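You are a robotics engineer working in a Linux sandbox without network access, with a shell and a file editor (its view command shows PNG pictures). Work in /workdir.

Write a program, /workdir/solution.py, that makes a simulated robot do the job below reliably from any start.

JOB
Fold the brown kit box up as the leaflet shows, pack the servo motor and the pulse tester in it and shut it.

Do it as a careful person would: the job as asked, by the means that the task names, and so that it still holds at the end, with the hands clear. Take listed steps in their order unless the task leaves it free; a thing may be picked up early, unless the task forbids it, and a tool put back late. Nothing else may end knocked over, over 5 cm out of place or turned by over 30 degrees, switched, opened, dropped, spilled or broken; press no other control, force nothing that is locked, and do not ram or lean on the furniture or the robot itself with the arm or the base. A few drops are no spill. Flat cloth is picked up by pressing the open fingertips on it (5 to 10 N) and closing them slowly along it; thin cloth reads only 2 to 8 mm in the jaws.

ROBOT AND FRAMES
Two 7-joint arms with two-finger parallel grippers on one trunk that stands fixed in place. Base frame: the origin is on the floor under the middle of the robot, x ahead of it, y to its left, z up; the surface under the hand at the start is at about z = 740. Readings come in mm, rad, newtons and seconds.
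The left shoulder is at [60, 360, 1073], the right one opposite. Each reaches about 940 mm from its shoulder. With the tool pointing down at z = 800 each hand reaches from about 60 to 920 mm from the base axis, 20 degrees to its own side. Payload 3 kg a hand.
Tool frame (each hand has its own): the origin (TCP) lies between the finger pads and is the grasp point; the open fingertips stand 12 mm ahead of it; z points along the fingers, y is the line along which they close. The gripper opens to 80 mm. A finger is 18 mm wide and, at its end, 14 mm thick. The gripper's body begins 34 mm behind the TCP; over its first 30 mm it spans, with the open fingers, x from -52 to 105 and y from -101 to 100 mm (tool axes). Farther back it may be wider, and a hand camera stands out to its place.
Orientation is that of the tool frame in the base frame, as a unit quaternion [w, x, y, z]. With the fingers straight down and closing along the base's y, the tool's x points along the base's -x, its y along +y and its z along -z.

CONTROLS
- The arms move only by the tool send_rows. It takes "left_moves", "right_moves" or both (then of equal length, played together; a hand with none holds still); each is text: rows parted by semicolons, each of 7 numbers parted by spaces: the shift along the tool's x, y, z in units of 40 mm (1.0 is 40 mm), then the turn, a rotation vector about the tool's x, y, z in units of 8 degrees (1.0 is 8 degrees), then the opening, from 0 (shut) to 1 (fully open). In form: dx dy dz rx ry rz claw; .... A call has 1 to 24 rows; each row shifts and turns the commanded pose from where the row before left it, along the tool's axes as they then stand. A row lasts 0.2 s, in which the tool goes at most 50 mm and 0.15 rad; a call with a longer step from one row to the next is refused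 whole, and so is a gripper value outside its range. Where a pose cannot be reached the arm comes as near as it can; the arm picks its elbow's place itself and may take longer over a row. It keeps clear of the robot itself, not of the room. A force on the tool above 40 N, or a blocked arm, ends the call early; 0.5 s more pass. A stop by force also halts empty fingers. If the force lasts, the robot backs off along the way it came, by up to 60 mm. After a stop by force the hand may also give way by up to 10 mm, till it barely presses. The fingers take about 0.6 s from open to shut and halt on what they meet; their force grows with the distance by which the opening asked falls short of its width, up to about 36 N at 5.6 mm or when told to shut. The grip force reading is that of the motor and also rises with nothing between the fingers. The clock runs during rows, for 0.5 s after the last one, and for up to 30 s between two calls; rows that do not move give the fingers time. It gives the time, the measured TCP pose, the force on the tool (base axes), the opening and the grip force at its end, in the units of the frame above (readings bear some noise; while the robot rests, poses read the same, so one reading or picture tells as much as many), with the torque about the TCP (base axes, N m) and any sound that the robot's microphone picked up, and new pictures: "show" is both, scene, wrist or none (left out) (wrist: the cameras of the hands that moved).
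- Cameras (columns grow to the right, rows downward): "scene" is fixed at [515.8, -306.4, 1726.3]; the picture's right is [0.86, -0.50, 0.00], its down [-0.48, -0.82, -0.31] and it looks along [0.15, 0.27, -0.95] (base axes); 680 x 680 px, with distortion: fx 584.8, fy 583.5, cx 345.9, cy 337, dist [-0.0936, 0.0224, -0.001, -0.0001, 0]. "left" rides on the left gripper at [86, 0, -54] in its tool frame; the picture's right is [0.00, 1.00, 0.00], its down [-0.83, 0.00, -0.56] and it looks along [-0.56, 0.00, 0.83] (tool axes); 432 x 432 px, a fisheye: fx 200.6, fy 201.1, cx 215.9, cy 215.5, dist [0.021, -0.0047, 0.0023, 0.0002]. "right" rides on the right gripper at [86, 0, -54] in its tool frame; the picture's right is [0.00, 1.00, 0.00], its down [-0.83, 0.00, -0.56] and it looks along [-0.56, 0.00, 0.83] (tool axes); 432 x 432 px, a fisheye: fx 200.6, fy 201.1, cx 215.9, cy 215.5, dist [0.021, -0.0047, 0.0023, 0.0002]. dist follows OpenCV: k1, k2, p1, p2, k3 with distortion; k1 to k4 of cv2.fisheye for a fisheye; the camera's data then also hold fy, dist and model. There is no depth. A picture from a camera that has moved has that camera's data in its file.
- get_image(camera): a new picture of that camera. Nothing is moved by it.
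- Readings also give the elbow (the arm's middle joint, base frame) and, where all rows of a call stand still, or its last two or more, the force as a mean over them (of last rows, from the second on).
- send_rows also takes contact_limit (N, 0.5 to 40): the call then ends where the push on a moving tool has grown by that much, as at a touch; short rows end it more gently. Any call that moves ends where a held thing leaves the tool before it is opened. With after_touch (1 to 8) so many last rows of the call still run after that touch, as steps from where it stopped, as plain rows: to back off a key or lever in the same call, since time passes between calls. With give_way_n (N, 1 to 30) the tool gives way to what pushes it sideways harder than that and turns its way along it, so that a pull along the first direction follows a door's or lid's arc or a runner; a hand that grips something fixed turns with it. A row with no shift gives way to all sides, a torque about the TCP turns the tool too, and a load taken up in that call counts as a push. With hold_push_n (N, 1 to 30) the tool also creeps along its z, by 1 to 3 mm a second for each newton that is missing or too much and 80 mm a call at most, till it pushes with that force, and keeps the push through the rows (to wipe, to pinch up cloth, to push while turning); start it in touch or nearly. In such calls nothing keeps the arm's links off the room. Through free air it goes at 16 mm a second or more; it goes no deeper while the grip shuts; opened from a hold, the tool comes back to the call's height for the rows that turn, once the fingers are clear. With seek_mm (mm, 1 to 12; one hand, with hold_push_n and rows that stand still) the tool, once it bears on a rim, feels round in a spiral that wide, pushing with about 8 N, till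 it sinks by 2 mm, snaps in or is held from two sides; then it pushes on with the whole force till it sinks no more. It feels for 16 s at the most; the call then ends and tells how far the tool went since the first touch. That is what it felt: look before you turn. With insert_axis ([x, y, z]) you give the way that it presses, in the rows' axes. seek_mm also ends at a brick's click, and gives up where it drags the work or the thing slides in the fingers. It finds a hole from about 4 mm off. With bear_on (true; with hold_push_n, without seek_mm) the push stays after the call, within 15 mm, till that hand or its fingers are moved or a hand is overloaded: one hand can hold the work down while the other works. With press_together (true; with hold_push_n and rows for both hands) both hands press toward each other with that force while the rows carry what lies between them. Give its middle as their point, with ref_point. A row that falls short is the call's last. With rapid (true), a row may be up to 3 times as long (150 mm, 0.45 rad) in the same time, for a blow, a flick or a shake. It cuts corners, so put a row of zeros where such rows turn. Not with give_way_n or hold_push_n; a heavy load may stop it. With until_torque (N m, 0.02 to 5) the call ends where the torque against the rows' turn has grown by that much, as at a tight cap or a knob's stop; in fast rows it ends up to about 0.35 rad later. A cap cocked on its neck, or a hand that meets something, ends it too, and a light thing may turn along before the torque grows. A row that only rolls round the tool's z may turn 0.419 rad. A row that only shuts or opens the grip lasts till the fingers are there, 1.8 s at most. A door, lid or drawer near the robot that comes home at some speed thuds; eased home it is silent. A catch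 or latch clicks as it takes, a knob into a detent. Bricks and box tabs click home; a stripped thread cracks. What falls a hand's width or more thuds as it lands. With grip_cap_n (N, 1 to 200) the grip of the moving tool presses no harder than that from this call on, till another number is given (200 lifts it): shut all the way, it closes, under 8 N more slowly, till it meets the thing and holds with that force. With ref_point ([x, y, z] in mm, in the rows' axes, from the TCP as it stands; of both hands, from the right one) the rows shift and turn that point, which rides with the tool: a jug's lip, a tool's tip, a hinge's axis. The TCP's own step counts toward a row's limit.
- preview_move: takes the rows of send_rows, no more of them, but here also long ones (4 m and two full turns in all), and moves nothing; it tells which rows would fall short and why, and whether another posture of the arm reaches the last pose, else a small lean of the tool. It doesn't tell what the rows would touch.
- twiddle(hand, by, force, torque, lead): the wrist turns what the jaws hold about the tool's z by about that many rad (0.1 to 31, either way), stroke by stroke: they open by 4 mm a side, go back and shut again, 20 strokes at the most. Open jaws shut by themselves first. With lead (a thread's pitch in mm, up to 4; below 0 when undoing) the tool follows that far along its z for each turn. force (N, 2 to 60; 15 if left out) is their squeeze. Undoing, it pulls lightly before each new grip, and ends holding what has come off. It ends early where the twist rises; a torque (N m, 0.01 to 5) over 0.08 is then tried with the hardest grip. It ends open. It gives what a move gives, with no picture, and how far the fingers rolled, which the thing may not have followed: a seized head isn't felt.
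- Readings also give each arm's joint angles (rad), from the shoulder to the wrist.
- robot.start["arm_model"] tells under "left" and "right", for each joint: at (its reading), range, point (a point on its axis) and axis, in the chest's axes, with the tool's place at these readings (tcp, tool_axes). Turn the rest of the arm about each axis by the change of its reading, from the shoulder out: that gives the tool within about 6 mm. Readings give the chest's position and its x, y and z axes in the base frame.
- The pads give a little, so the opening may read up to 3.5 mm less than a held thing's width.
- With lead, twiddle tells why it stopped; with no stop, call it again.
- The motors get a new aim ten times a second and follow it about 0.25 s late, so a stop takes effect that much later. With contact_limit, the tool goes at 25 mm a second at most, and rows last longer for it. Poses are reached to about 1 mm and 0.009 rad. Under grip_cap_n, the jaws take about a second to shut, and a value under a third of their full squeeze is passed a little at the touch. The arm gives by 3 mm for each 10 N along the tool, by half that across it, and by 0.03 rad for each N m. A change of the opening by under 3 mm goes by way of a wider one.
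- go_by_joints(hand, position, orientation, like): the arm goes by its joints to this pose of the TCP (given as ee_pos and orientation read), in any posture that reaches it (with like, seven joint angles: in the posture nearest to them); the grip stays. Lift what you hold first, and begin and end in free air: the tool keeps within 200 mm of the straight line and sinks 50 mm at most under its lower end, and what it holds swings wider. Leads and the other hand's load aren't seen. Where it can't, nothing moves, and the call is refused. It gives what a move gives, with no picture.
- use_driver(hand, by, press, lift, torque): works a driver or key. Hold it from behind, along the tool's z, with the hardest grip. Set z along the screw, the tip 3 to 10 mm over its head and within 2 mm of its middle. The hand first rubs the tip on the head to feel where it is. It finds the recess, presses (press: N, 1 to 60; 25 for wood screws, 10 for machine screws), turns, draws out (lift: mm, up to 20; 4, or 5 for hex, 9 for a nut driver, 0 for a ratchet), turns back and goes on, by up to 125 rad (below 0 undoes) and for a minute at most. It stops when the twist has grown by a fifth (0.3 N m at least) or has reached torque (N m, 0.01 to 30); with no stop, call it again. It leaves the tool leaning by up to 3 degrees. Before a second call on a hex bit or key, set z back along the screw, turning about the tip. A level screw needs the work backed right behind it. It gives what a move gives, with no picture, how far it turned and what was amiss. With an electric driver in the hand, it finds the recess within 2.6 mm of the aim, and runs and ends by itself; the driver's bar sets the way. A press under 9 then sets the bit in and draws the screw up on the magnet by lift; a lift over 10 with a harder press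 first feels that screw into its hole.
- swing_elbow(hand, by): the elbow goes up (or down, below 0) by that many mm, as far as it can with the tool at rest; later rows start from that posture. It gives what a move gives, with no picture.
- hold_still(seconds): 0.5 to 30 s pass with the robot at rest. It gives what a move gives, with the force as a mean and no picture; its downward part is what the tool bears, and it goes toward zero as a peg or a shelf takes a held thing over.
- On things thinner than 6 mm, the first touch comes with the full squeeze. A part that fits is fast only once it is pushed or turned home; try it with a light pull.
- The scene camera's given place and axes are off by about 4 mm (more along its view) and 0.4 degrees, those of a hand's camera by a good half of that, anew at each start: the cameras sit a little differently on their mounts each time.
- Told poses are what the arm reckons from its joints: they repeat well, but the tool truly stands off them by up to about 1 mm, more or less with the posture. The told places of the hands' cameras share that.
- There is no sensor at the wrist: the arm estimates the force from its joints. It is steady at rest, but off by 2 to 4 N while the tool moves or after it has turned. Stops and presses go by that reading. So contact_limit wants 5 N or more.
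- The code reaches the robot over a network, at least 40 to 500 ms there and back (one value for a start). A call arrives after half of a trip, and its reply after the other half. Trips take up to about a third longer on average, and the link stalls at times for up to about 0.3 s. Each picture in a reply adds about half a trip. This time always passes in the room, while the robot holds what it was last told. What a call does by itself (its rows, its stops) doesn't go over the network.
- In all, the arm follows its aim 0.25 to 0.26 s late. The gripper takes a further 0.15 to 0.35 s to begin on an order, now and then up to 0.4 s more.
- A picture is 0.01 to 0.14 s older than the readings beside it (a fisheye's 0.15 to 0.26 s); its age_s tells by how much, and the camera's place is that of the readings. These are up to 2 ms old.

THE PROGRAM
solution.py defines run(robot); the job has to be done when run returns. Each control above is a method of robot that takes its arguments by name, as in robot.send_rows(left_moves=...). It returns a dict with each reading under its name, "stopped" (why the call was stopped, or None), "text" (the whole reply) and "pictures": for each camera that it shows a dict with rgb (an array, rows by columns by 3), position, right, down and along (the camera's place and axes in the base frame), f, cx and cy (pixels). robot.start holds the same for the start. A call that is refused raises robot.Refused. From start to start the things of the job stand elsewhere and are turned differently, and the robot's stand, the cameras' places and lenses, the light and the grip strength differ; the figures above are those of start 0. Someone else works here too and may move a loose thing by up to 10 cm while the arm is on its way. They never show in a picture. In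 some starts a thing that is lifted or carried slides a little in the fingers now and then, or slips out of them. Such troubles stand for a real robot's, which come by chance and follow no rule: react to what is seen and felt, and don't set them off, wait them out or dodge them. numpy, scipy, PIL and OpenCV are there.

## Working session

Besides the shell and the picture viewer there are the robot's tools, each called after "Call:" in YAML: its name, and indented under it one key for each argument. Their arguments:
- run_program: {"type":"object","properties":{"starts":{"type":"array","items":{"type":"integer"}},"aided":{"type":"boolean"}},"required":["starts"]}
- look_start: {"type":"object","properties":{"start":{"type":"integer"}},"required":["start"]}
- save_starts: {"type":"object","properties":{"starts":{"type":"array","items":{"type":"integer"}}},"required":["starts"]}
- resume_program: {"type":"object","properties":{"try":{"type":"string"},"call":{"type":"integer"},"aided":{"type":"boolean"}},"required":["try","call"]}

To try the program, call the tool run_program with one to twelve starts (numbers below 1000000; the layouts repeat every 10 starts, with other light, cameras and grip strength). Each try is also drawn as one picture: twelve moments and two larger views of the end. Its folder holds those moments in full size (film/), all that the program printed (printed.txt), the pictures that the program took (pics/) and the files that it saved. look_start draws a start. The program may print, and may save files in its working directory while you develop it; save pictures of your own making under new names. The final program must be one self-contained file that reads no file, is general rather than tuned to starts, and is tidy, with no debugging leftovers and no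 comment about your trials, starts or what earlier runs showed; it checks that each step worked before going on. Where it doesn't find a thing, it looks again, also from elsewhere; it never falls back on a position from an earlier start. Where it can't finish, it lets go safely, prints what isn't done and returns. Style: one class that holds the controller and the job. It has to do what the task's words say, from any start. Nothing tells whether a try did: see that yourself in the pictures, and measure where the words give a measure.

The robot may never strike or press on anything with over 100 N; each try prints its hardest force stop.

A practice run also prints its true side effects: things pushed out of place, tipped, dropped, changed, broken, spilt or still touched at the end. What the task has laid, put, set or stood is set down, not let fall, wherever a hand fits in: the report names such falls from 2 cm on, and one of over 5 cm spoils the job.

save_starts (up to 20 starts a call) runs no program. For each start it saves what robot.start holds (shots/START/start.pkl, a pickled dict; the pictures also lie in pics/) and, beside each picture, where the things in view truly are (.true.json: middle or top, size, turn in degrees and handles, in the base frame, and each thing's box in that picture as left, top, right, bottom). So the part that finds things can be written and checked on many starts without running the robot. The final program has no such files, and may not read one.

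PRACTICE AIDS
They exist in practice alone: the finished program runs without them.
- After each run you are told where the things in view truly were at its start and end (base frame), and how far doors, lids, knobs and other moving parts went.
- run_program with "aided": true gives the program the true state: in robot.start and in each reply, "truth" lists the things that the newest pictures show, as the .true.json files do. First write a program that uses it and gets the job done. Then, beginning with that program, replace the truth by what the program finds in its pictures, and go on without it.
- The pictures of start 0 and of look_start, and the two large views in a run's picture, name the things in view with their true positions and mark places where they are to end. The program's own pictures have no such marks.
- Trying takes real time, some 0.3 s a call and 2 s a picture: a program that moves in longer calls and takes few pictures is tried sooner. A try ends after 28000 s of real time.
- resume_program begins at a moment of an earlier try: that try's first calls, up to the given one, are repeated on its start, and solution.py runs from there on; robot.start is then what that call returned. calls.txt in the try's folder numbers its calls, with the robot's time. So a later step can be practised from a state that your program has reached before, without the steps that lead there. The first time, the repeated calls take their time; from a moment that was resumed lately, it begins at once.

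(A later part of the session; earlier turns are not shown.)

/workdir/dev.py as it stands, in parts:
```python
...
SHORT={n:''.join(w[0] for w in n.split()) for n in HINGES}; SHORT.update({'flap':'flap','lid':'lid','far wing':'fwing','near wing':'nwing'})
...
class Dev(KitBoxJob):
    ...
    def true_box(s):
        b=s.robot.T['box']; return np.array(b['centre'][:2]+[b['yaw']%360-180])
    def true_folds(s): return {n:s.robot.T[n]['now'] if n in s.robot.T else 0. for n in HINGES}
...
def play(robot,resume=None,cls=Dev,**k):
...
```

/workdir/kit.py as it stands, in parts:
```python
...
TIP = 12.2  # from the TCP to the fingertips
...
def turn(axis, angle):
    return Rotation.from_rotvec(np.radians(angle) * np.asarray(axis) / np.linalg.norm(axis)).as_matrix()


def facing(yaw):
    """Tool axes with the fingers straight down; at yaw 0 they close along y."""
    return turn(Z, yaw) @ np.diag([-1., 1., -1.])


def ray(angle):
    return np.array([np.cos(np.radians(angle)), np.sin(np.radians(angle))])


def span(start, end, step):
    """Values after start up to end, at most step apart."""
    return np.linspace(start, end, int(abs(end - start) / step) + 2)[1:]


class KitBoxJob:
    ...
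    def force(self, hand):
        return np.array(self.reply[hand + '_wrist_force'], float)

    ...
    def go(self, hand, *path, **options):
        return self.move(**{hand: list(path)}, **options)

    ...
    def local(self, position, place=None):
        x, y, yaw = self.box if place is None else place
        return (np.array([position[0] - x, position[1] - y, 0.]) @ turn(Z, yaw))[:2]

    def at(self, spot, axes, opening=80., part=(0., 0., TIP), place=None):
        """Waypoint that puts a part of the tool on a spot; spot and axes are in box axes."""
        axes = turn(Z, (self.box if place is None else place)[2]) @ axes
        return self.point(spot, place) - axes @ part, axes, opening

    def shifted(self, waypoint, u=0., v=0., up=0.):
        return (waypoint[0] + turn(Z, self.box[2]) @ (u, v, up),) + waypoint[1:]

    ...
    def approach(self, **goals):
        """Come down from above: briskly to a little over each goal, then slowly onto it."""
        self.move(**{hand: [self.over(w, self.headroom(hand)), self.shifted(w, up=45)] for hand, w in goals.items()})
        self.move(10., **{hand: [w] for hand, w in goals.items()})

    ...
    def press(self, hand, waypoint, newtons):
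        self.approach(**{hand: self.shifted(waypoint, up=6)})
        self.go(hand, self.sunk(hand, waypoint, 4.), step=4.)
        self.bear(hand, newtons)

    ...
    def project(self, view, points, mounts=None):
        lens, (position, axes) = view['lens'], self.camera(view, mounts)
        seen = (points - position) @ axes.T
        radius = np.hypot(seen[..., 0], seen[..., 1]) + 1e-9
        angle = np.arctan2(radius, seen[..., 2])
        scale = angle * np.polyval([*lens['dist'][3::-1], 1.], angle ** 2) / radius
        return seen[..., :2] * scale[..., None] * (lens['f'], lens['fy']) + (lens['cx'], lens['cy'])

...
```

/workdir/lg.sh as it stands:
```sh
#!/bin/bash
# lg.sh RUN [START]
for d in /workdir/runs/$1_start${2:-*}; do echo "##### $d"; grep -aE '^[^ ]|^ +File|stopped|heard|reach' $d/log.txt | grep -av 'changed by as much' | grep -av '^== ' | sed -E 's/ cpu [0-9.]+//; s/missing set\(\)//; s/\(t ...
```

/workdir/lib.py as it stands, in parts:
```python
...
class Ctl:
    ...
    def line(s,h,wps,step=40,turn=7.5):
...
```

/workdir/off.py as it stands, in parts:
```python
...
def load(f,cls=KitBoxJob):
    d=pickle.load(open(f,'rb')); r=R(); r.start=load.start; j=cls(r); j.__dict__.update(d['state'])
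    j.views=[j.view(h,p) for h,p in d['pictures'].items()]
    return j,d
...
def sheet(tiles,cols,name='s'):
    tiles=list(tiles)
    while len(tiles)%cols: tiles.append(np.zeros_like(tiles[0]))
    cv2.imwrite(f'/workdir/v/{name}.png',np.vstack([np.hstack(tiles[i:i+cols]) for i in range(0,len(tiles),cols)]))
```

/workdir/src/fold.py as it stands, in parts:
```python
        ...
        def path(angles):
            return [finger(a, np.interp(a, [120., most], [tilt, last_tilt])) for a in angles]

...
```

```bash
cd /workdir; cat src/build.sh; cat off.py; cat sheet.py mont.py; ls runs | tail -20; ls runs/035_start2 | head -60; ./lg.sh 035 2 | head -60
```

```text
#!/bin/bash
cd /workdir/src; cat head.py motion.py see.py look.py fold.py pack.py top.py > /workdir/kit.py
import pickle,glob,sys,time,numpy as np,cv2
from kit import *
from dev import SHORT
class R: pass
def load(f,cls=KitBoxJob):
    d=pickle.load(open(f,'rb')); r=R(); r.start=load.start; j=cls(r); j.__dict__.update(d['state'])
    j.views=[j.view(h,p) for h,p in d['pictures'].items()]
    return j,d
load.start=pickle.load(open('/workdir/shots/0/start.pkl','rb'))
def tbox(d): b=d['T']['box']; return np.array(b['centre'][:2]+[b['yaw']%360-180])
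def tfolds(d): return {n:d['T'][n]['now'] if n in d['T'] else 0. for n in HINGES}
def titem(d,n): t=d['T'][n]; return np.array(t['centre'][:2]+[t['yaw']],float)
def sheet(tiles,cols,name='s'):
    tiles=list(tiles)
    while len(tiles)%cols: tiles.append(np.zeros_like(tiles[0]))
    cv2.imwrite(f'/workdir/v/{name}.png',np.vstack([np.hstack(tiles[i:i+cols]) for i in range(0,len(tiles),cols)]))
import sys, cv2, numpy as np, glob, os
# sheet.py run cols size pattern...
run=sorted(glob.glob(f'/workdir/runs/{int(sys.argv[1]):03d}_*'))[0]; cols=int(sys.argv[2]); size=int(sys.argv[3])
fs=[]
for p in sys.argv[4:]: fs+=sorted(glob.glob(f'{run}/{p}.png' if '/' in p else f'{run}/pics/{p}.png'))
ims=[]
for f in fs:
    im=cv2.imread(f); im=cv2.resize(im,(size,size),interpolation=cv2.INTER_AREA if size<im.shape[0] else cv2.INTER_CUBIC)
    cv2.putText(im,os.path.basename(f)[:-4],(3,16),0,0.55,(0,255,255),1); ims.append(im)
while len(ims)%cols: ims.append(np.zeros_like(ims[0]))
cv2.imwrite('/workdir/v/s.png',np.vstack([np.hstack(ims[i:i+cols]) for i in range(0,len(ims),cols)]))
import sys,cv2,numpy as np,glob
fs=sys.argv[3:]; cols=int(sys.argv[1]); size=int(sys.argv[2])
ims=[cv2.resize(cv2.imread(f),(size,size),interpolation=cv2.INTER_AREA) for f in fs]
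while len(ims)%cols: ims.append(np.zeros_like(ims[0]))
cv2.imwrite('/workdir/v/s.png',np.vstack([np.hstack(ims[i:i+cols]) for i in range(0,len(ims),cols)]))
024_start0
025_start0
026_start0
027_start0
028_start0
029_start0
030_start0
031_start0
032_start0
033_start0
033_start4
033_start5
033_start7
034_start0
034_start2
034_start5
034_start9
035_start2
035_start5
035_start8
box_0011_x.pkl
box_0025_x.pkl
box_0037_x.pkl
box_0049_x.pkl
box_0073_x.pkl
box_0092_x.pkl
box_0103_x.pkl
box_0115_x.pkl
box_0126_x.pkl
box_0137_x.pkl
box_0149_x.pkl
calls.txt
film
film.png
item_0007_p.pkl
item_0007_s.pkl
item_0009_s.pkl
log.txt
pics
printed.txt
solution.py
top_01.pkl
top_02.pkl
top_03.pkl
top_04.pkl
top_05.pkl
top_06.pkl
##### /workdir/runs/035_start2
EDGE [540.3   0.    0. ] BOX [ 663.6 -179.8   -5.5] [ 663. -180.   -5.]
=== step 1 at call 5: fold the far side
ITEM servo motor False None truth [893. -98.  45.] tilt 0
ITEM pulse tester True [855.1   9.4 150. ] truth [853.  10. 151.] tilt 0
ITEM servo motor True [ 900.2 -101.3   32. ] truth [893. -98.  45.] tilt 0
LOOK share 0.50 err [ 0.2 -0.6 -0.4] 
BOX [ 663.2 -180.6   -5.4] 
LOOK share 0.66 err [ 0.9  0.1 -0.1] 
BOX [ 581.9 -122.9   -0.1] 
LOOK share 0.72 err [ 1.4 -0.6 -0.4] 
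BOX [ 579.4 -123.6   -1.4] fs=80 ffe=-11 fbe=-11
=== step 2 at call 37: fold the near side
LOOK share 0.74 err [ 0.9 -0.7  0. ] missing {'near back ear'}
BOX [ 579.9 -123.7   -1. ] fs=80 ns=80 ffe=-11 nfe=-12 fbe=-11 nbe=-12
=== step 3 at call 52: fold the far back ear and the near back ear
LOOK share 0.77 err [ 0.8 -0.3  0. ] 
BOX [ 579.8 -123.3   -1. ] fs=78 ns=79 ffe=-11 nfe=-12 fbe=84 nbe=85
=== step 4 at call 73: fold the far front ear and the near front ear
LOOK share 0.84 err [ 1.5 -0.2 -0. ] 
BOX [ 579.5 -123.2   -1. ] fs=80 ns=81 ffe=85 nfe=84 fbe=84 nbe=85
=== step 5 at call 92: fold the front wall
LOOK share 0.86 err [ 1.3 -0.2 -0. ] 
BOX [ 579.3 -123.2   -1. ] fs=80 ns=80 ffe=85 nfe=84 fbe=84 nbe=85 fw=49 wt=26
=== step 6 at call 103: fold the front wall and the wall top and the inner wall
  [110 t=240] lock_front l[622.8 -49.9 785.5] F[-3.4  1.3  2.9] o32 stopped in row 24 (left hand): the force on the tool passed its limit at 40 N 
While trying to fold the front wall and the wall top and the inner wall: stopped in row 24 (left hand): the force on the tool passed its limit at 40 N 
  [111 t=242] let_go>rise l[622.  -50.  877.7] F[-3.3 -0.4  1.2] o30 r[ 577.3 -181.3  870.1] F[ 0.4  1.4 -0.5] o80 stopped in row 6 (left hand): the held thing left the tool
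LOOK share 0.85 err [ 0.7 -0.9 -0.1] 
BOX [ 580.7 -133.9   -1.1] fs=80 ns=81 ffe=85 nfe=84 fbe=84 nbe=85 fw=51 wt=26 iw=50
  [122 t=264] lock_front l[624.5 -60.6 786. ] F[-3.5  1.8  2.4] o34 stopped in row 16 (left hand): the force on the tool passed its limit at 43 N 
While trying to fold the front wall and the wall top and the inner wall: stopped in row 16 (left hand): the force on the tool passed its limit at 43 N 
  [123 t=266] let_go>rise l[623.7 -61.2 855. ] F[-3.8  1.1  1.4] o46 r[ 578.1 -193.3  841.2] F[1.  0.1 2.1] o80 stopped in row 6 (left hand): the held thing left the tool
LOOK share 0.85 err [ 1.3 -0.  -0.2] 
BOX [ 580.3 -147.    -1.2] fs=80 ns=81 ffe=85 nfe=84 fbe=84 nbe=85 fw=51 wt=26 iw=54
  [133 t=287] lock_front l[623.  -74.1 787.3] F[-2.7  0.7  2.6] o34 stopped in row 16 (left hand): the force on the tool passed its limit at 40 N 
While trying to fold the front wall and the wall top and the inner wall: stopped in row 16 (left hand): the force on the tool passed its limit at 40 N 
  [134 t=289] let_go>rise l[622.3 -75.8 834.7] F[-3.4  0.  -0.3] o46 r[ 579.9 -205.1  814.7] F[-0.3 -0.6  0. ] o80 stopped in row 5 (left hand): the held thing left the tool
LOOK share 0.85 err [ 0.9 -0.4 -0.4] 
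BOX [ 578.9 -156.4   -1.4] fs=80 ns=81 ffe=85 nfe=84 fbe=83 nbe=84 fw=51 wt=26 iw=55
  [145 t=311] lock_front l[621.2 -83.6 787.4] F[-5.1  4.3  3.4] o34 stopped in row 16 (left hand): the force on the tool passed its limit at 40 N 
While trying to fold the front wall and the wall top and the inner wall: stopped in row 16 (left hand): the force on the tool passed its limit at 40 N 
  [146 t=313] let_go>rise l[619.7 -84.1 872.5] F[-3.1 -0.4  0.6] o46 r[ 576.5 -214.6  863.4] F[-0.9  1.1  2.1] o80 stopped in row 6 (left hand): the held thing left the tool
LOOK share 0.89 err [ 0.8 -0.1 -0.5] 
BOX [ 590.8 -172.1   -1.5] fs=80 ns=81 ffe=85 nfe=84 fbe=83 nbe=84 fw=51 wt=26 iw=56
Stopped: could not fold the front wall and the wall top and the inner wall. Still to do: fold the box, pack the servo motor, pack the pulse tester, shut the box.
```

```bash
cd /workdir; ls runs/035_start2/film runs/035_start2/pics | head -80; grep -a 'lock_front' runs/035_start5/log.txt | cut -c1-220; grep -a 'lock_front' runs/035_start2/log.txt | head -8 | cut -c1-220
```

```text
runs/035_start2/film:
00_0s.png
01_27s.png
02_50s.png
03_67s.png
04_87s.png
05_104s.png
06_134s.png
07_161s.png
08_192s.png
09_227s.png
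10_282s.png
11_319s.png

runs/035_start2/pics:
000_left.json
000_left.png
000_right.json
000_right.png
000_scene.json
000_scene.png
002_left.json
002_left.png
002_right.json
002_right.png
006_left.json
006_left.png
006_right.json
006_right.png
009_left.json
009_left.png
009_right.json
009_right.png
011_left.json
011_left.png
011_right.json
011_right.png
014_left.json
014_left.png
014_right.json
014_right.png
032_left.json
032_left.png
032_right.json
032_right.png
048_left.json
048_left.png
048_right.json
048_right.png
064_left.json
064_left.png
064_right.json
064_right.png
065_scene.json
065_scene.png
066_left.json
066_left.png
067_right.json
067_right.png
094_left.json
094_left.png
094_right.json
094_right.png
117_left.json
117_left.png
117_right.json
117_right.png
130_left.json
130_left.png
130_right.json
130_right.png
144_left.json
144_left.png
144_right.json
144_right.png
157_left.json
157_left.png
157_right.json
157_right.png
169_left.json
  [118 t=304] lock_front>press r[ 626.3 -133.5  755.6] F[-4.2 -0.4 10.5] o80 
  [121 t=310] lock_front>approach l[672.2 100.4 866.4] F[-1.1 -0.8  2.4] o44 
  [122 t=312] lock_front>approach l[671.8 100.8 820.4] F[ 0.4 -1.8  1.3] o44 
  [123 t=318] lock_front l[671.3  -3.8 783.8] F[-0.6 -5.2  5.5] o31 stopped in row 24 (left hand): the held thing left the tool; the commanded pose is now the measured one
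  [124 t=320] lock_front l[670.8   6.8 766.9] F[-0.4 -5.1  8.4] o32 
  [125 t=322] lock_front>grip l[669.8   8.7 764.7] F[-2.2 -6.   2.4] o20 
  [126 t=323] lock_front l[670.9  11.8 759.9] F[-4.4 -2.2 10. ] o14 
  [127 t=325] lock_front>grip l[671.   12.6 759.6] F[-2.8  0.6  5.7] o9 
  [128 t=327] lock_front l[671.1  12.6 759.5] F[-1.5  0.9 23.5] o9 
  [129 t=328] lock_front>bear l[671.1  12.6 759.5] F[-2.4 -0.6 27. ] o9 
  [130 t=329] lock_front>grip l[671.1  12.6 759.2] F[-1.5 -1.3 26.2] o9 
  [131 t=331] lock_front>grip l[671.1  12.6 759.1] F[ 0.2 -1.5 26.3] o9 
  [132 t=332] lock_front>grip l[671.1  12.8 758.7] F[ 0.5 -1.8 24.6] o10 
  [133 t=334] lock_front>grip l[671.1  12.9 758.6] F[ 0.8 -2.  24.4] o9 
  [134 t=335] lock_front l[671.1  12.9 758.6] F[-1.7 -1.1 22.3] o9 
  [135 t=336] lock_front>bear l[671.1  12.9 758.6] F[-2.3 -2.3 25.9] o9 
  [136 t=337] lock_front>bear l[671.1  12.9 758.6] F[-1.2 -2.5 29. ] o9 
  [137 t=339] lock_front>grip l[671.   12.8 758.5] F[-1.1 -2.8 28.7] o9 
  [138 t=340] lock_front>grip l[671.   12.9 758.2] F[-1.6 -3.2 28.9] o10 
  [139 t=342] lock_front>grip l[670.9  12.9 757.3] F[-1.3 -2.9 27.2] o10 heard: click, click
  [140 t=343] lock_front l[670.8  12.9 757.5] F[-1.  -1.2  4. ] o10 
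  [141 t=345] lock_front>grip l[669.6  12.5 757.9] F[-1.6 -2.4  4. ] o30 
  [106 t=228] lock_front>press r[ 578.1 -181.2  755.8] F[ 2.3 -2.  10.3] o80 
  [108 t=233] lock_front>approach l[622.3  52.1 865.6] F[-1.8 -0.4  0.9] o44 
  [109 t=234] lock_front>approach l[622.   51.6 820.1] F[-0.9 -0.1  1.8] o44 
  [110 t=240] lock_front l[622.8 -49.9 785.5] F[-3.4  1.3  2.9] o32 stopped in row 24 (left hand): the force on the tool passed its limit at 40 N (the readings are from after the stop); the commanded pose is now the meas
  [118 t=254] lock_front>press r[ 578.8 -192.2  755.7] F[ 1.  -0.7 11.1] o80 
  [120 t=259] lock_front>approach l[623.3   2.2 841.3] F[-2.   0.5  1.9] o38 
  [121 t=260] lock_front>approach l[623.7   3.4 796.6] F[-0.1  0.3  2.8] o38 
  [122 t=264] lock_front l[624.5 -60.6 786. ] F[-3.5  1.8  2.4] o34 stopped in row 16 (left hand): the force on the tool passed its limit at 43 N (the readings are from after the stop); the commanded pose is now the meas
```

View /workdir/runs/035_start5/film.png

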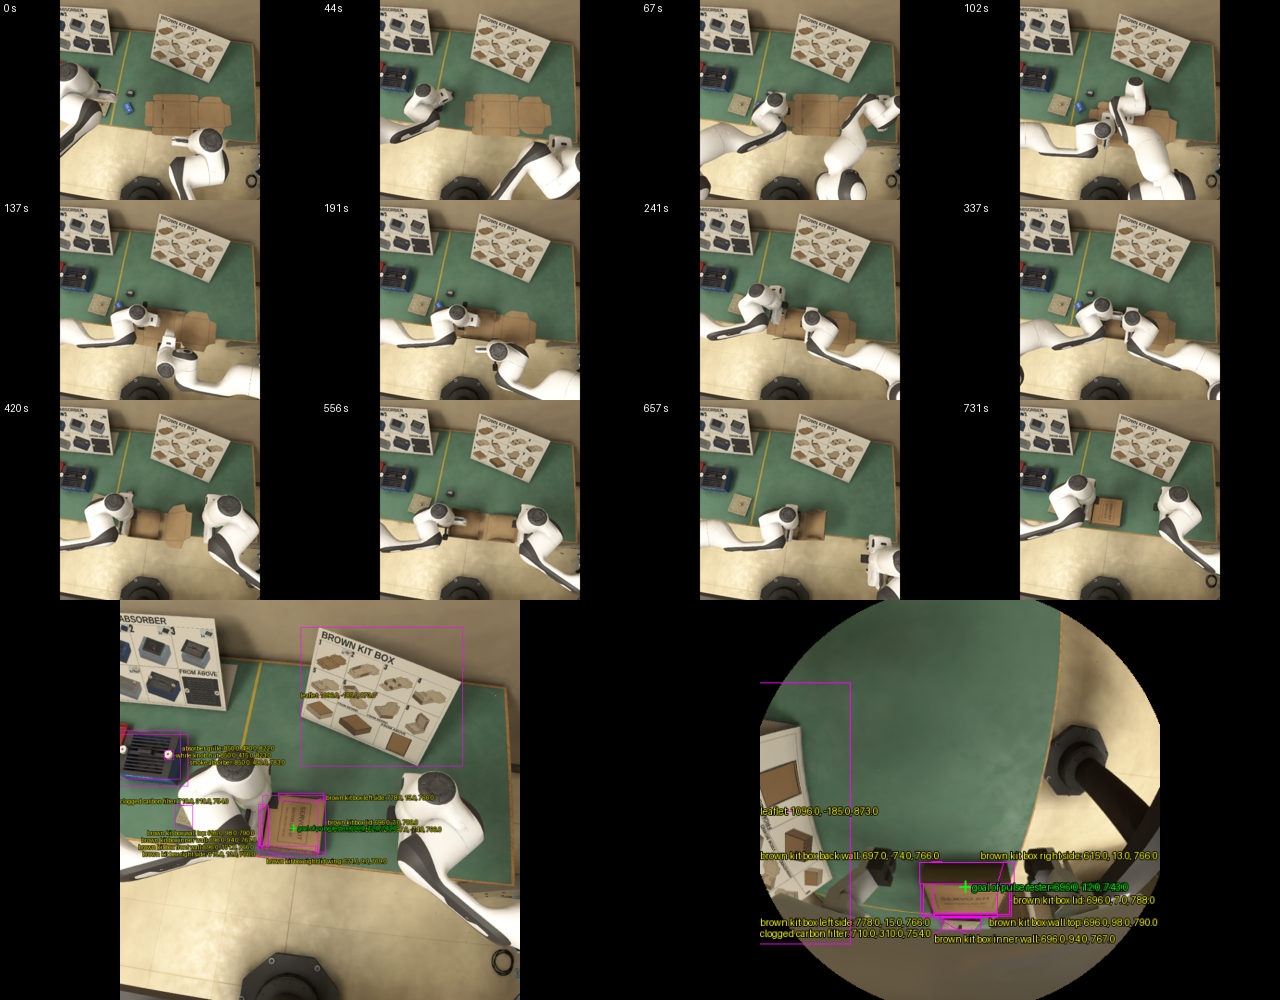

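```bash
cd /workdir; cat > solution.py <<'EOF'
import sys; sys.path.insert(0,'/workdir')
import dev
from dev import *
class E(Dev):
    def tell(s,tag):
        T=s.true_folds()
        print('  >>',tag,'box',s.true_box(),' '.join('%s=%.0f'%(SHORT[n],T[n]) for n in ('front wall','wall top','inner wall','far front ear','near front ear','far side','near side')),'L',s.force('left'),'R',s.force('right'),'o',s.reply['left_opening'],'tcp',s.local(s.reply['left_ee_pos']),s.reply['left_ee_pos'][2]-740,'fresh',len(s.robot.fresh))
    def lock_front(self):
        def fingers(angle):
            lean = np.interp(angle, [215., 262.], [20., 0.])
            crease = np.array([np.interp(angle, [100., 190.], [83., 79.5]), np.interp(angle, [100., 190.], [55., 49.5])])
            if angle < 160:
                length, opening, pad = np.interp(angle, [100., 160.], [32., 40.]), 44., -36.
            else:
                length = np.interp(angle, [160., 220.], [26., 30.])
                opening = np.clip((90.5 - crease[0] - length * ray(angle)[0] - ray(angle)[1]) / ray(lean)[0], 0., 44.)
                pad = -opening / 2
            spot = (40., *crease + length * ray(angle) + ray(angle - 90))
            return self.at(spot, turn(X, -lean) @ facing(0), opening, (0., pad, TIP))
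        def astride(v, height, opening):
            return self.at((40., v, height), facing(0), opening)
        self.press('right', self.at((0., -58., 3.), facing(90)), 22.)
        self.approach(left=self.shifted(fingers(100), v=60, up=-6))
        for a in [100,*span(100,230,8.)]:
            self.go('left',fingers(a),step=15.,show='both'); self.tell('a=%.0f'%a)
        self.go('left',astride(80.,16.,31.),step=15.,show='both'); self.tell('astride')
        raise SystemExit
def run(robot): dev.play(robot,resume=('035_start2',6),cls=E)
EOF
```

```text
(no output)
```

Call:
resume_program:
  try: "035_start2"
  call: 103
  aided: true

```text
start 2: the program ran to its end; ended at 259 s after 25 calls; force stops 0; side effects: kit box is still touched; kit box inner is still touched; kit box right side is still touched; picture: runs/036_start2/film.png
truly, at the start (base frame, mm): brown kit box middle [663.0, -180.0, 741.0], turned 175.0 degrees; servo motor middle [893.0, -98.0, 750.0], turned 45.0 degrees; brown kit box inside top [662.0, -182.0, 743.0], turned 175.0 degrees; pulse tester middle [853.0, 10.0, 750.0], turned 151.0 degrees; brown kit box right lid wing middle [547.0, -390.0, 741.0], turned to 0.0 degrees (shut 90.0, open 0.0); brown kit box right back ear middle [547.0, -280.0, 741.0], turned to 0.0 degrees (shut 90.0, open 0.0); brown kit box lid middle [643.0, -395.0, 741.0], turned to 0.0 degrees (shut 90.0, open 0.0); brown kit box back wall middle [652.0, -290.0, 741.0], turned to -0.0 degrees (shut 90.0, open 0.0); brown kit box lid flap middle [633.0, -496.0, 741.0], turned to 0.0 degrees (shut 90.0, open 0.0); brown kit box right side middle [557.0, -170.0, 741.0], turned to -0.0 degrees (shut 90.0, open 0.0); brown kit box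 left lid wing middle [737.0, -407.0, 741.0], turned to 0.0 degrees (shut 90.0, open 0.0); brown kit box left back ear middle [757.0, -300.0, 741.0], turned to 0.0 degrees (shut 90.0, open 0.0); brown kit box left side middle [768.0, -190.0, 741.0], turned to 0.0 degrees (shut 90.0, open 0.0); clogged carbon filter middle [660.0, 160.0, 754.0], turned -99.0 degrees; brown kit box right front ear middle [568.0, -58.0, 741.0], turned to -0.0 degrees (shut 90.0, open 0.0); brown kit box front wall middle [673.0, -70.0, 741.0], turned to -0.0 degrees (shut 90.0, open 0.0)
truly, at the end (base frame, mm): brown kit box middle [578.0, -123.0, 741.0], turned 179.0 degrees; servo motor middle [893.0, -98.0, 750.0], turned 45.0 degrees; brown kit box inside top [578.0, -124.0, 743.0], turned 179.0 degrees; pulse tester middle [853.0, 10.0, 750.0], turned 151.0 degrees; brown kit box inner wall middle [579.0, -52.0, 773.0], turned to 103.1 degrees (shut 90.0, open 0.0); brown kit box front wall middle [579.0, -35.0, 766.0], turned to 88.7 degrees (shut 90.0, open 0.0); brown kit box wall top middle [579.0, -38.0, 792.0], turned to 49.1 degrees (shut 90.0, open 0.0); brown kit box back wall middle [576.0, -233.0, 742.0], turned to 0.3 degrees (shut 90.0, open 0.0); brown kit box right back ear middle [520.0, -207.0, 767.0], turned to 85.3 degrees (shut 90.0, open 0.0); brown kit box left back ear middle [633.0, -209.0, 767.0], turned to 84.3 degrees (shut 90.0, open 0.0); brown kit box left side middle [661.0, -124.0, 766.0], turned to 86.2 degrees (shut 90.0, open 0.0); brown kit box right side middle [495.0, -121.0, 766.0], turned to 86.2 degrees (shut 90.0, open 0.0); brown kit box lid middle [575.0, -339.0, 742.0], turned to -0.3 degrees (shut 90.0, open 0.0); brown kit box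 right lid wing middle [479.0, -340.0, 742.0], turned to -0.0 degrees (shut 90.0, open 0.0); brown kit box left lid wing middle [670.0, -344.0, 742.0], turned to 0.0 degrees (shut 90.0, open 0.0); clogged carbon filter middle [660.0, 160.0, 754.0], turned -99.0 degrees
truly, parts that move: brown kit box right lid wing turns from 90 (shut) to 0 (open) degrees: 0 at the start, 0 to 0 on the way, -0 at the end; brown kit box right back ear turns from 90 (shut) to 0 (open) degrees: 0 at the start, -28.6 to 166.7 on the way, 85.3 at the end; brown kit box lid turns from 90 (shut) to 0 (open) degrees: 0 at the start, -0.9 to 0.3 on the way, -0.3 at the end; brown kit box back wall turns from 90 (shut) to 0 (open) degrees: -0 at the start, -1.8 to 0.3 on the way, 0.3 at the end; brown kit box lid flap turns from 90 (shut) to 0 (open) degrees: 0 at the start, 0 to 0 on the way, -0 at the end; brown kit box right side turns from 90 (shut) to 0 (open) degrees: -0 at the start, -0 to 147.2 on the way, 86.2 at the end; brown kit box left lid wing turns from 90 (shut) to 0 (open) degrees: 0 at the start, 0 to 0 on the way, 0 at the end; brown kit box left back ear turns from 90 (shut) to 0 (open) degrees: 0 at the start, -27.9 to 163.3 on the way, 84.3 at the end
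```

```bash
cd /workdir; grep -a '>>' runs/036_start2/log.txt | cut -c1-220; ls runs/036_start2/pics | tail
```

```text
  >> a=100 box [ 578. -123.   -1.] fw=82 wt=31 iw=2 ffe=88 nfe=88 fs=80 ns=80 L [-0.2  2.3  0.7] R [ 2.6 -1.2 22.4] o 43.2 tcp [ 40.1 116.2] 85.60000000000002 fresh 16
  >> a=108 box [ 578. -123.   -1.] fw=85 wt=31 iw=2 ffe=88 nfe=88 fs=80 ns=80 L [-2.7  0.8  0.9] R [ 2.  -1.7 22.4] o 43.2 tcp [ 39.9 111.7] 85.79999999999995 fresh 16
  >> a=115 box [ 578. -123.   -1.] fw=88 wt=33 iw=3 ffe=90 nfe=90 fs=80 ns=80 L [-1.3  1.5  1.9] R [ 2.2 -1.7 22.5] o 43.2 tcp [ 40.2 105.8] 84.5 fresh 16
  >> a=123 box [ 578. -123.   -1.] fw=89 wt=35 iw=4 ffe=93 nfe=93 fs=80 ns=80 L [-1.8  0.8  1.2] R [ 1.7 -2.1 22.4] o 43.2 tcp [ 40.4 101.5] 83.20000000000005 fresh 16
  >> a=131 box [ 578. -123.   -1.] fw=92 wt=37 iw=4 ffe=97 nfe=97 fs=80 ns=80 L [-3.5  2.2  2. ] R [ 1.6 -2.1 23.4] o 43.2 tcp [40.1 96.1] 80.89999999999998 fresh 16
  >> a=138 box [ 578. -123.   -1.] fw=92 wt=42 iw=6 ffe=98 nfe=98 fs=80 ns=80 L [-1.7  2.2  2.7] R [ 2.3 -1.9 22.7] o 43.2 tcp [40.1 92.4] 77.60000000000002 fresh 16
  >> a=146 box [ 578. -123.   -1.] fw=92 wt=44 iw=11 ffe=99 nfe=99 fs=80 ns=80 L [-1.7  3.6  2.5] R [ 2.2 -1.9 22.6] o 43.2 tcp [40.5 88.8] 74.0 fresh 16
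  >> a=154 box [ 578. -123.   -1.] fw=92 wt=43 iw=18 ffe=99 nfe=99 fs=80 ns=80 L [-2.6  6.8  2.9] R [ 1.9 -1.8 22.5] o 42.4 tcp [40.1 86. ] 70.70000000000005 fresh 16
  >> a=161 box [ 578. -123.   -1.] fw=92 wt=48 iw=22 ffe=101 nfe=100 fs=81 ns=81 L [-1.   2.2  5.3] R [ 2.  -2.  22.4] o 36.8 tcp [40.7 76.8] 68.10000000000002 fresh 16
  >> a=169 box [ 578. -123.   -1.] fw=92 wt=52 iw=24 ffe=101 nfe=102 fs=82 ns=82 L [-1.7 -0.5  5.9] R [ 1.9 -1.9 22.1] o 38.4 tcp [40.6 75.3] 65.20000000000005 fresh 16
  >> a=176 box [ 578. -123.   -1.] fw=92 wt=52 iw=33 ffe=101 nfe=102 fs=82 ns=82 L [-0.1 -1.3  6.2] R [ 2.1 -2.1 22.3] o 40.0 tcp [40.8 74.3] 60.39999999999998 fresh 16
  >> a=184 box [ 578. -123.   -1.] fw=91 wt=54 iw=38 ffe=101 nfe=102 fs=84 ns=84 L [-1.3  0.   7.3] R [ 1.9 -1.8 22.5] o 41.6 tcp [40.8 73.5] 56.39999999999998 fresh 16
  >> a=192 box [ 578. -123.   -1.] fw=91 wt=52 iw=42 ffe=101 nfe=101 fs=84 ns=84 L [-2.8  2.1 12. ] R [ 2.1 -1.7 22.3] o 41.6 tcp [40.9 73.7] 55.10000000000002 fresh 16
  >> a=199 box [ 578. -123.   -1.] fw=91 wt=46 iw=56 ffe=100 nfe=100 fs=84 ns=84 L [-4.2  3.4 13.9] R [ 2.1 -1.5 22.4] o 41.2 tcp [40.9 74.6] 51.60000000000002 fresh 16
  >> a=207 box [ 578. -123.   -1.] fw=89 wt=51 iw=66 ffe=92 nfe=92 fs=84 ns=85 L [-0.9 -1.2  3.3] R [ 1.9 -1.2 22.1] o 41.2 tcp [40.  74.9] 44.10000000000002 fresh 16
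  >> a=215 box [ 578. -123.   -1.] fw=88 wt=52 iw=74 ffe=90 nfe=90 fs=85 ns=85 L [-2.4  0.6  3.7] R [ 1.7 -1.8 22.8] o 38.4 tcp [39.9 76. ] 39.60000000000002 fresh 16
  >> a=222 box [ 578. -123.   -1.] fw=88 wt=52 iw=80 ffe=90 nfe=90 fs=85 ns=85 L [-2.6  1.7  4.7] R [ 1.9 -1.6 23.2] o 36.0 tcp [40.2 76.2] 37.89999999999998 fresh 16
  >> a=230 box [ 578. -123.   -1.] fw=88 wt=48 iw=91 ffe=89 nfe=89 fs=85 ns=86 L [-3.1  1.2  4.7] R [ 2.1 -1.2 23.3] o 32.0 tcp [40.2 77. ] 36.10000000000002 fresh 16
  >> astride box [ 578. -123.   -1.] fw=89 wt=49 iw=103 ffe=89 nfe=89 fs=86 ns=86 L [-1.6 -1.8  3.9] R [ 1.  -2.5 23.2] o 31.6 tcp [41.2 78.9] 31.0 fresh 16
156_scene.json
156_scene.png
157_left.json
157_left.png
157_scene.json
157_scene.png
158_left.json
158_left.png
158_scene.json
158_scene.png
```

```bash
cd /workdir; python3 - <<'EOF'
s=open('solution.py').read()
a=s.index("        for a in [100,*span"); b=s.index("        raise SystemExit")
s=s[:a]+'''        self.go('left',fingers(100),*map(fingers,span(100,200,8.)),step=15.,show='both'); self.tell('a=200')
        self.reply=self.robot.hold_still(seconds=2); self.go('left',fingers(200),show='both'); self.tell('wait')
        for a in (207,215,222,230):
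            self.go('left',fingers(a),step=15.,show='both'); self.tell('a=%.0f'%a)
'''+s[b:]
open('solution.py','w').write(s)
EOF
```

```text
(no output)
```

Call:
resume_program:
  try: "035_start2"
  call: 103
  aided: true

```text
start 2: the program ran to its end; ended at 248 s after 13 calls; force stops 0; side effects: kit box is still touched; kit box front is still touched; kit box inner is still touched; kit box right side is still touched; picture: runs/037_start2/film.png
truly, at the start (base frame, mm): brown kit box middle [663.0, -180.0, 741.0], turned 175.0 degrees; servo motor middle [893.0, -98.0, 750.0], turned 45.0 degrees; brown kit box inside top [662.0, -182.0, 743.0], turned 175.0 degrees; pulse tester middle [853.0, 10.0, 750.0], turned 151.0 degrees; brown kit box right lid wing middle [547.0, -390.0, 741.0], turned to 0.0 degrees (shut 90.0, open 0.0); brown kit box right back ear middle [547.0, -280.0, 741.0], turned to 0.0 degrees (shut 90.0, open 0.0); brown kit box lid middle [643.0, -395.0, 741.0], turned to 0.0 degrees (shut 90.0, open 0.0); brown kit box back wall middle [652.0, -290.0, 741.0], turned to -0.0 degrees (shut 90.0, open 0.0); brown kit box lid flap middle [633.0, -496.0, 741.0], turned to 0.0 degrees (shut 90.0, open 0.0); brown kit box right side middle [557.0, -170.0, 741.0], turned to -0.0 degrees (shut 90.0, open 0.0); brown kit box left lid wing middle [737.0, -407.0, 741.0], turned to 0.0 degrees (shut 90.0, open 0.0); brown kit box left back ear middle [757.0, -300.0, 741.0], turned to 0.0 degrees (shut 90.0, open 0.0); brown kit box left side middle [768.0, -190.0, 741.0], turned to 0.0 degrees (shut 90.0, open 0.0); clogged carbon filter middle [660.0, 160.0, 754.0], turned -99.0 degrees; brown kit box right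 front ear middle [568.0, -58.0, 741.0], turned to -0.0 degrees (shut 90.0, open 0.0); brown kit box front wall middle [673.0, -70.0, 741.0], turned to -0.0 degrees (shut 90.0, open 0.0)
truly, at the end (base frame, mm): brown kit box middle [578.0, -123.0, 741.0], turned 179.0 degrees; servo motor middle [893.0, -98.0, 750.0], turned 45.0 degrees; brown kit box inside top [578.0, -124.0, 743.0], turned 179.0 degrees; pulse tester middle [853.0, 10.0, 750.0], turned 151.0 degrees; brown kit box inner wall middle [579.0, -56.0, 778.0], turned to 92.6 degrees (shut 90.0, open 0.0); brown kit box front wall middle [580.0, -35.0, 766.0], turned to 87.9 degrees (shut 90.0, open 0.0); brown kit box wall top middle [580.0, -37.0, 792.0], turned to 44.2 degrees (shut 90.0, open 0.0); brown kit box back wall middle [577.0, -233.0, 741.0], turned to 0.2 degrees (shut 90.0, open 0.0); brown kit box right back ear middle [520.0, -207.0, 768.0], turned to 85.3 degrees (shut 90.0, open 0.0); brown kit box left back ear middle [634.0, -209.0, 768.0], turned to 84.3 degrees (shut 90.0, open 0.0); brown kit box left side middle [662.0, -124.0, 766.0], turned to 84.9 degrees (shut 90.0, open 0.0); brown kit box right side middle [495.0, -121.0, 765.0], turned to 84.9 degrees (shut 90.0, open 0.0); brown kit box lid middle [575.0, -339.0, 742.0], turned to -0.2 degrees (shut 90.0, open 0.0); brown kit box right lid wing middle [479.0, -340.0, 742.0], turned to -0.0 degrees (shut 90.0, open 0.0); brown kit box left lid wing middle [670.0, -343.0, 742.0], turned to 0.0 degrees (shut 90.0, open 0.0); clogged carbon filter middle [660.0, 160.0, 754.0], turned -99.0 degrees
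truly, parts that move: brown kit box right lid wing turns from 90 (shut) to 0 (open) degrees: 0 at the start, 0 to 0 on the way, -0 at the end; brown kit box right back ear turns from 90 (shut) to 0 (open) degrees: 0 at the start, 0 to 85.3 on the way, 85.3 at the end; brown kit box lid turns from 90 (shut) to 0 (open) degrees: 0 at the start, -0.2 to 0 on the way, -0.2 at the end; brown kit box back wall turns from 90 (shut) to 0 (open) degrees: -0 at the start, -0 to 0.2 on the way, 0.2 at the end; brown kit box lid flap turns from 90 (shut) to 0 (open) degrees: 0 at the start, 0 to 0 on the way, 0 at the end; brown kit box right side turns from 90 (shut) to 0 (open) degrees: -0 at the start, -0 to 84.9 on the way, 84.9 at the end; brown kit box left lid wing turns from 90 (shut) to 0 (open) degrees: 0 at the start, 0 to 0 on the way, 0 at the end; brown kit box left back ear turns from 90 (shut) to 0 (open) degrees: 0 at the start, 0 to 84.3 on the way, 84.3 at the end
```

```bash
cd /workdir; grep -aE '>>|stop' runs/037_start2/log.txt | cut -c1-220; ls runs/037_start2/pics | tail -12
```

```text
  >> a=200 box [ 578. -123.   -1.] fw=91 wt=32 iw=68 ffe=97 nfe=96 fs=82 ns=81 L [-3.3  6.2 17.4] R [ 0.7 -4.  22.9] o 40.8 tcp [42.1 75.8] 53.299999999999955 fresh 16
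  >> wait box [ 578. -123.   -1.] fw=91 wt=42 iw=70 ffe=94 nfe=94 fs=83 ns=83 L [-0.1 -0.6  4. ] R [ 0.2 -4.  23.2] o 41.2 tcp [40.5 73.8] 46.700000000000045 fresh 16
  >> a=207 box [ 578. -123.   -1.] fw=89 wt=44 iw=74 ffe=92 nfe=92 fs=84 ns=84 L [-2.   1.1  4.6] R [ 0.2 -3.8 22.3] o 40.4 tcp [40.  74.9] 43.39999999999998 fresh 16
  >> a=215 box [ 578. -123.   -1.] fw=90 wt=44 iw=79 ffe=92 nfe=92 fs=84 ns=84 L [-1.8  0.5  6.1] R [-0.3 -3.8 22.8] o 38.8 tcp [39.8 75.3] 40.39999999999998 fresh 16
  >> a=222 box [ 578. -123.   -1.] fw=89 wt=44 iw=86 ffe=91 nfe=91 fs=84 ns=84 L [-2.7  0.4  5.6] R [ 0.8 -1.3 22.5] o 36.0 tcp [40. 76.] 38.200000000000045 fresh 16
  >> a=230 box [ 578. -123.   -1.] fw=88 wt=44 iw=93 ffe=89 nfe=89 fs=85 ns=85 L [-3.2  0.4  3.9] R [ 0.4 -1.  22.9] o 32.8 tcp [40.3 76.6] 36.5 fresh 16
145_left.json
145_left.png
145_scene.json
145_scene.png
146_left.json
146_left.png
146_scene.json
146_scene.png
147_left.json
147_left.png
147_scene.json
147_scene.png
```

```bash
cd /workdir; grep -a -A14 'step 5' runs/035_start8/log.txt | cut -c1-230; grep -a 'EDGE\|BOX' runs/035_start8/log.txt | head; grep -a 'raise_front' runs/035_start2/log.txt runs/035_start5/log.txt | cut -c1-200; ls runs/035_start8/film
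```

```text
=== step 5 at call 92: fold the front wall
  [93 t=205] press>approach r[ 577.7 -182.6  806.4] F[-1.3  1.1 -0.4] o80 
  [94 t=206] press>approach r[ 578.  -182.1  761.6] F[-1.9  1.2  0.1] o80 
  [95 t=208] raise_front>press r[ 576.9 -182.9  754.8] F[-6.8 -0.5 10. ] o80 
  [96 t=209] press>bear r[ 576.9 -182.9  754.7] F[-4.  -0.2 17.6] o80 
  [97 t=210] press>bear r[ 576.9 -182.9  754.7] F[-5.3 -1.5 21.9] o80 
  [98 t=212] raise_front>approach l[477.   80.9 775. ] F[ 1.   0.1 -1.6] o80 
  [99 t=214] raise_front>approach l[478.8  80.9 747.4] F[1.6 2.4 2. ] o80 stopped in row 5 (left hand): the force on the tool passed its limit at 42 N (the readings are from after the stop); the commanded pose is now the measured 
While trying to fold the front wall: stopped in row 5 (left hand): the force on the tool passed its limit at 42 N (the readings are from after the stop); the commanded pose is now the measured one
  [100 t=216] let_go>rise l[479.8  80.6 901.2] F[ 0.9  0.1 -2.5] o80 r[ 577.2 -183.4  900.8] F[-1.7  0.7 -0.8] o80 
  [101 t=218] hover>fly l[590.2 -51.2 900.1] F[ 1.8  0.7 -1.7] o80 r[ 584.7 -330.6  901.4] F[-3.   1.9 -0.1] o80 
  [102 t=219] hover>snap l[591.  -50.6 900.1] F[ 1.1  0.1 -1.8] o80 r[ 585.4 -329.5  901.5] F[-2.6  0.7  0. ] o80 
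LOOK share 0.95 err [ 2.  -0.4 -0.9] missing set()
BOX [ 579.  -124.4   -0.9] fs=78 ns=80 ffe=86 nfe=84 fbe=84 nbe=84 cpu 0.2
  [103 t=221] press>approach r[ 577.5 -181.1  804.8] F[-3.1  2.4  0.7] o80 
EDGE [540.5   0.   -0.3] BOX [667.2 -12.2   1.9] [666. -11.   2.]
BOX [667.  -12.7   2.1]  cpu 0.2
BOX [ 581.5 -124.7   -0.5]  cpu 0.2
BOX [ 579.3 -124.9   -1.5] fs=79 ffe=-10 fbe=-10 cpu 0.2
BOX [ 579.4 -125.1   -0.9] fs=79 ns=80 ffe=-10 nfe=-12 fbe=-10 nbe=-12 cpu 0.3
BOX [ 579.1 -124.6   -0.9] fs=78 ns=79 ffe=-10 nfe=-11 fbe=84 nbe=84 cpu 0.2
BOX [ 578.6 -124.6   -0.9] fs=78 ns=81 ffe=86 nfe=84 fbe=84 nbe=84 cpu 0.2
BOX [ 579.  -124.4   -0.9] fs=78 ns=80 ffe=86 nfe=84 fbe=84 nbe=84 cpu 0.2
BOX [ 579.  -124.3   -1. ] fs=78 ns=80 ffe=86 nfe=84 fbe=84 nbe=84 cpu 0.2
BOX [ 579.2 -124.4   -1. ] fs=78 ns=80 ffe=86 nfe=84 fbe=84 nbe=84 cpu 0.2
runs/035_start2/log.txt:  [95 t=205] raise_front>press r[ 578.4 -181.9  755.7] F[-0.4 -2.4 12.1] o80 
runs/035_start2/log.txt:  [97 t=208] raise_front>approach l[478.1  82.3 775.2] F[ 0.8 -0.4  0.9] o80 
runs/035_start2/log.txt:  [98 t=210] raise_front>approach l[477.8  82.6 730.5] F[0.4 0.  0.2] o80 
runs/035_start2/log.txt:  [99 t=215] raise_front l[475.9 -61.  812. ] F[-2.4  9.  19.8] o79 
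runs/035_start2/log.txt:  [100 t=218] raise_front l[477.8  55.9 804.5] F[1.5 0.  1.1] o80 
runs/035_start5/log.txt:  [106 t=275] raise_front>press r[ 627.1 -133.5  755.5] F[-6.  -2.8  8.8] o80 
runs/035_start5/log.txt:  [109 t=280] raise_front>approach l[528.6 131.8 775. ] F[ 2.  -1.1  1.1] o80 
runs/035_start5/log.txt:  [110 t=282] raise_front>approach l[527.9 131.9 730.5] F[ 1.4 -0.6 -0.4] o80 
runs/035_start5/log.txt:  [111 t=287] raise_front l[525.4 -11.9 811.6] F[-2.6  7.  18.8] o79 
runs/035_start5/log.txt:  [112 t=291] raise_front l[527.7 105.6 805. ] F[ 1.5 -0.7 -0.3] o80 
00_0s.png
01_21s.png
02_41s.png
03_58s.png
04_79s.png
05_99s.png
06_118s.png
07_143s.png
08_168s.png
09_202s.png
10_239s.png
11_268s.png
```

```bash
cd /workdir; cat > t5.py <<'EOF'
from off import *
tiles=[]
for f in ['runs/035_start8/box_0092_x.pkl','runs/035_start2/box_0092_x.pkl']:
    j,d=load(f)
    for v in j.views:
        rgb=v['lens']['rgb']
        plane=np.dstack([*(np.indices((320,640))*0.5+np.array([480.,-150.]).reshape(2,1,1)),np.full((320,640),740.)])
        px=j.project(v,plane).astype(np.float32)
        im=cv2.remap(rgb,px,None,cv2.INTER_CUBIC)[:,:,::-1].copy()
        for x in (520,530,540,550):
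            cv2.line(im,(600,(x-480)*2),(640,(x-480)*2),(0,255,255),1); cv2.putText(im,str(x),(565,(x-480)*2+4),0,0.4,(0,255,255),1)
        tiles.append(im); break
sheet(tiles,2)
EOF
python3 t5.py; cat runs/035_start8/pics/000_scene.json | head -30; ls shots; ls shots/8/pics
```

```text
{"position": [513.0, 205.1, 1740.7], "right": [-0.559, -0.8292, 0.0], "down": [-0.7804, 0.5261, -0.338], "along": [0.2802, -0.1889, -0.9412], "f": 641.5, "cx": 345.9, "cy": 337.0, "fy": 640.1, "dist": [-0.0936, 0.0224, -0.001, -0.0001, 0], "model": "radial", "age_s": 0.022}0
1
10
11
12
13
14
15
16
17
18
19
2
3
4
5
6
7
8
9
000_left.json
000_left.png
000_left.true.json
000_right.json
000_right.png
000_right.true.json
000_scene.json
000_scene.png
000_scene.true.json
```

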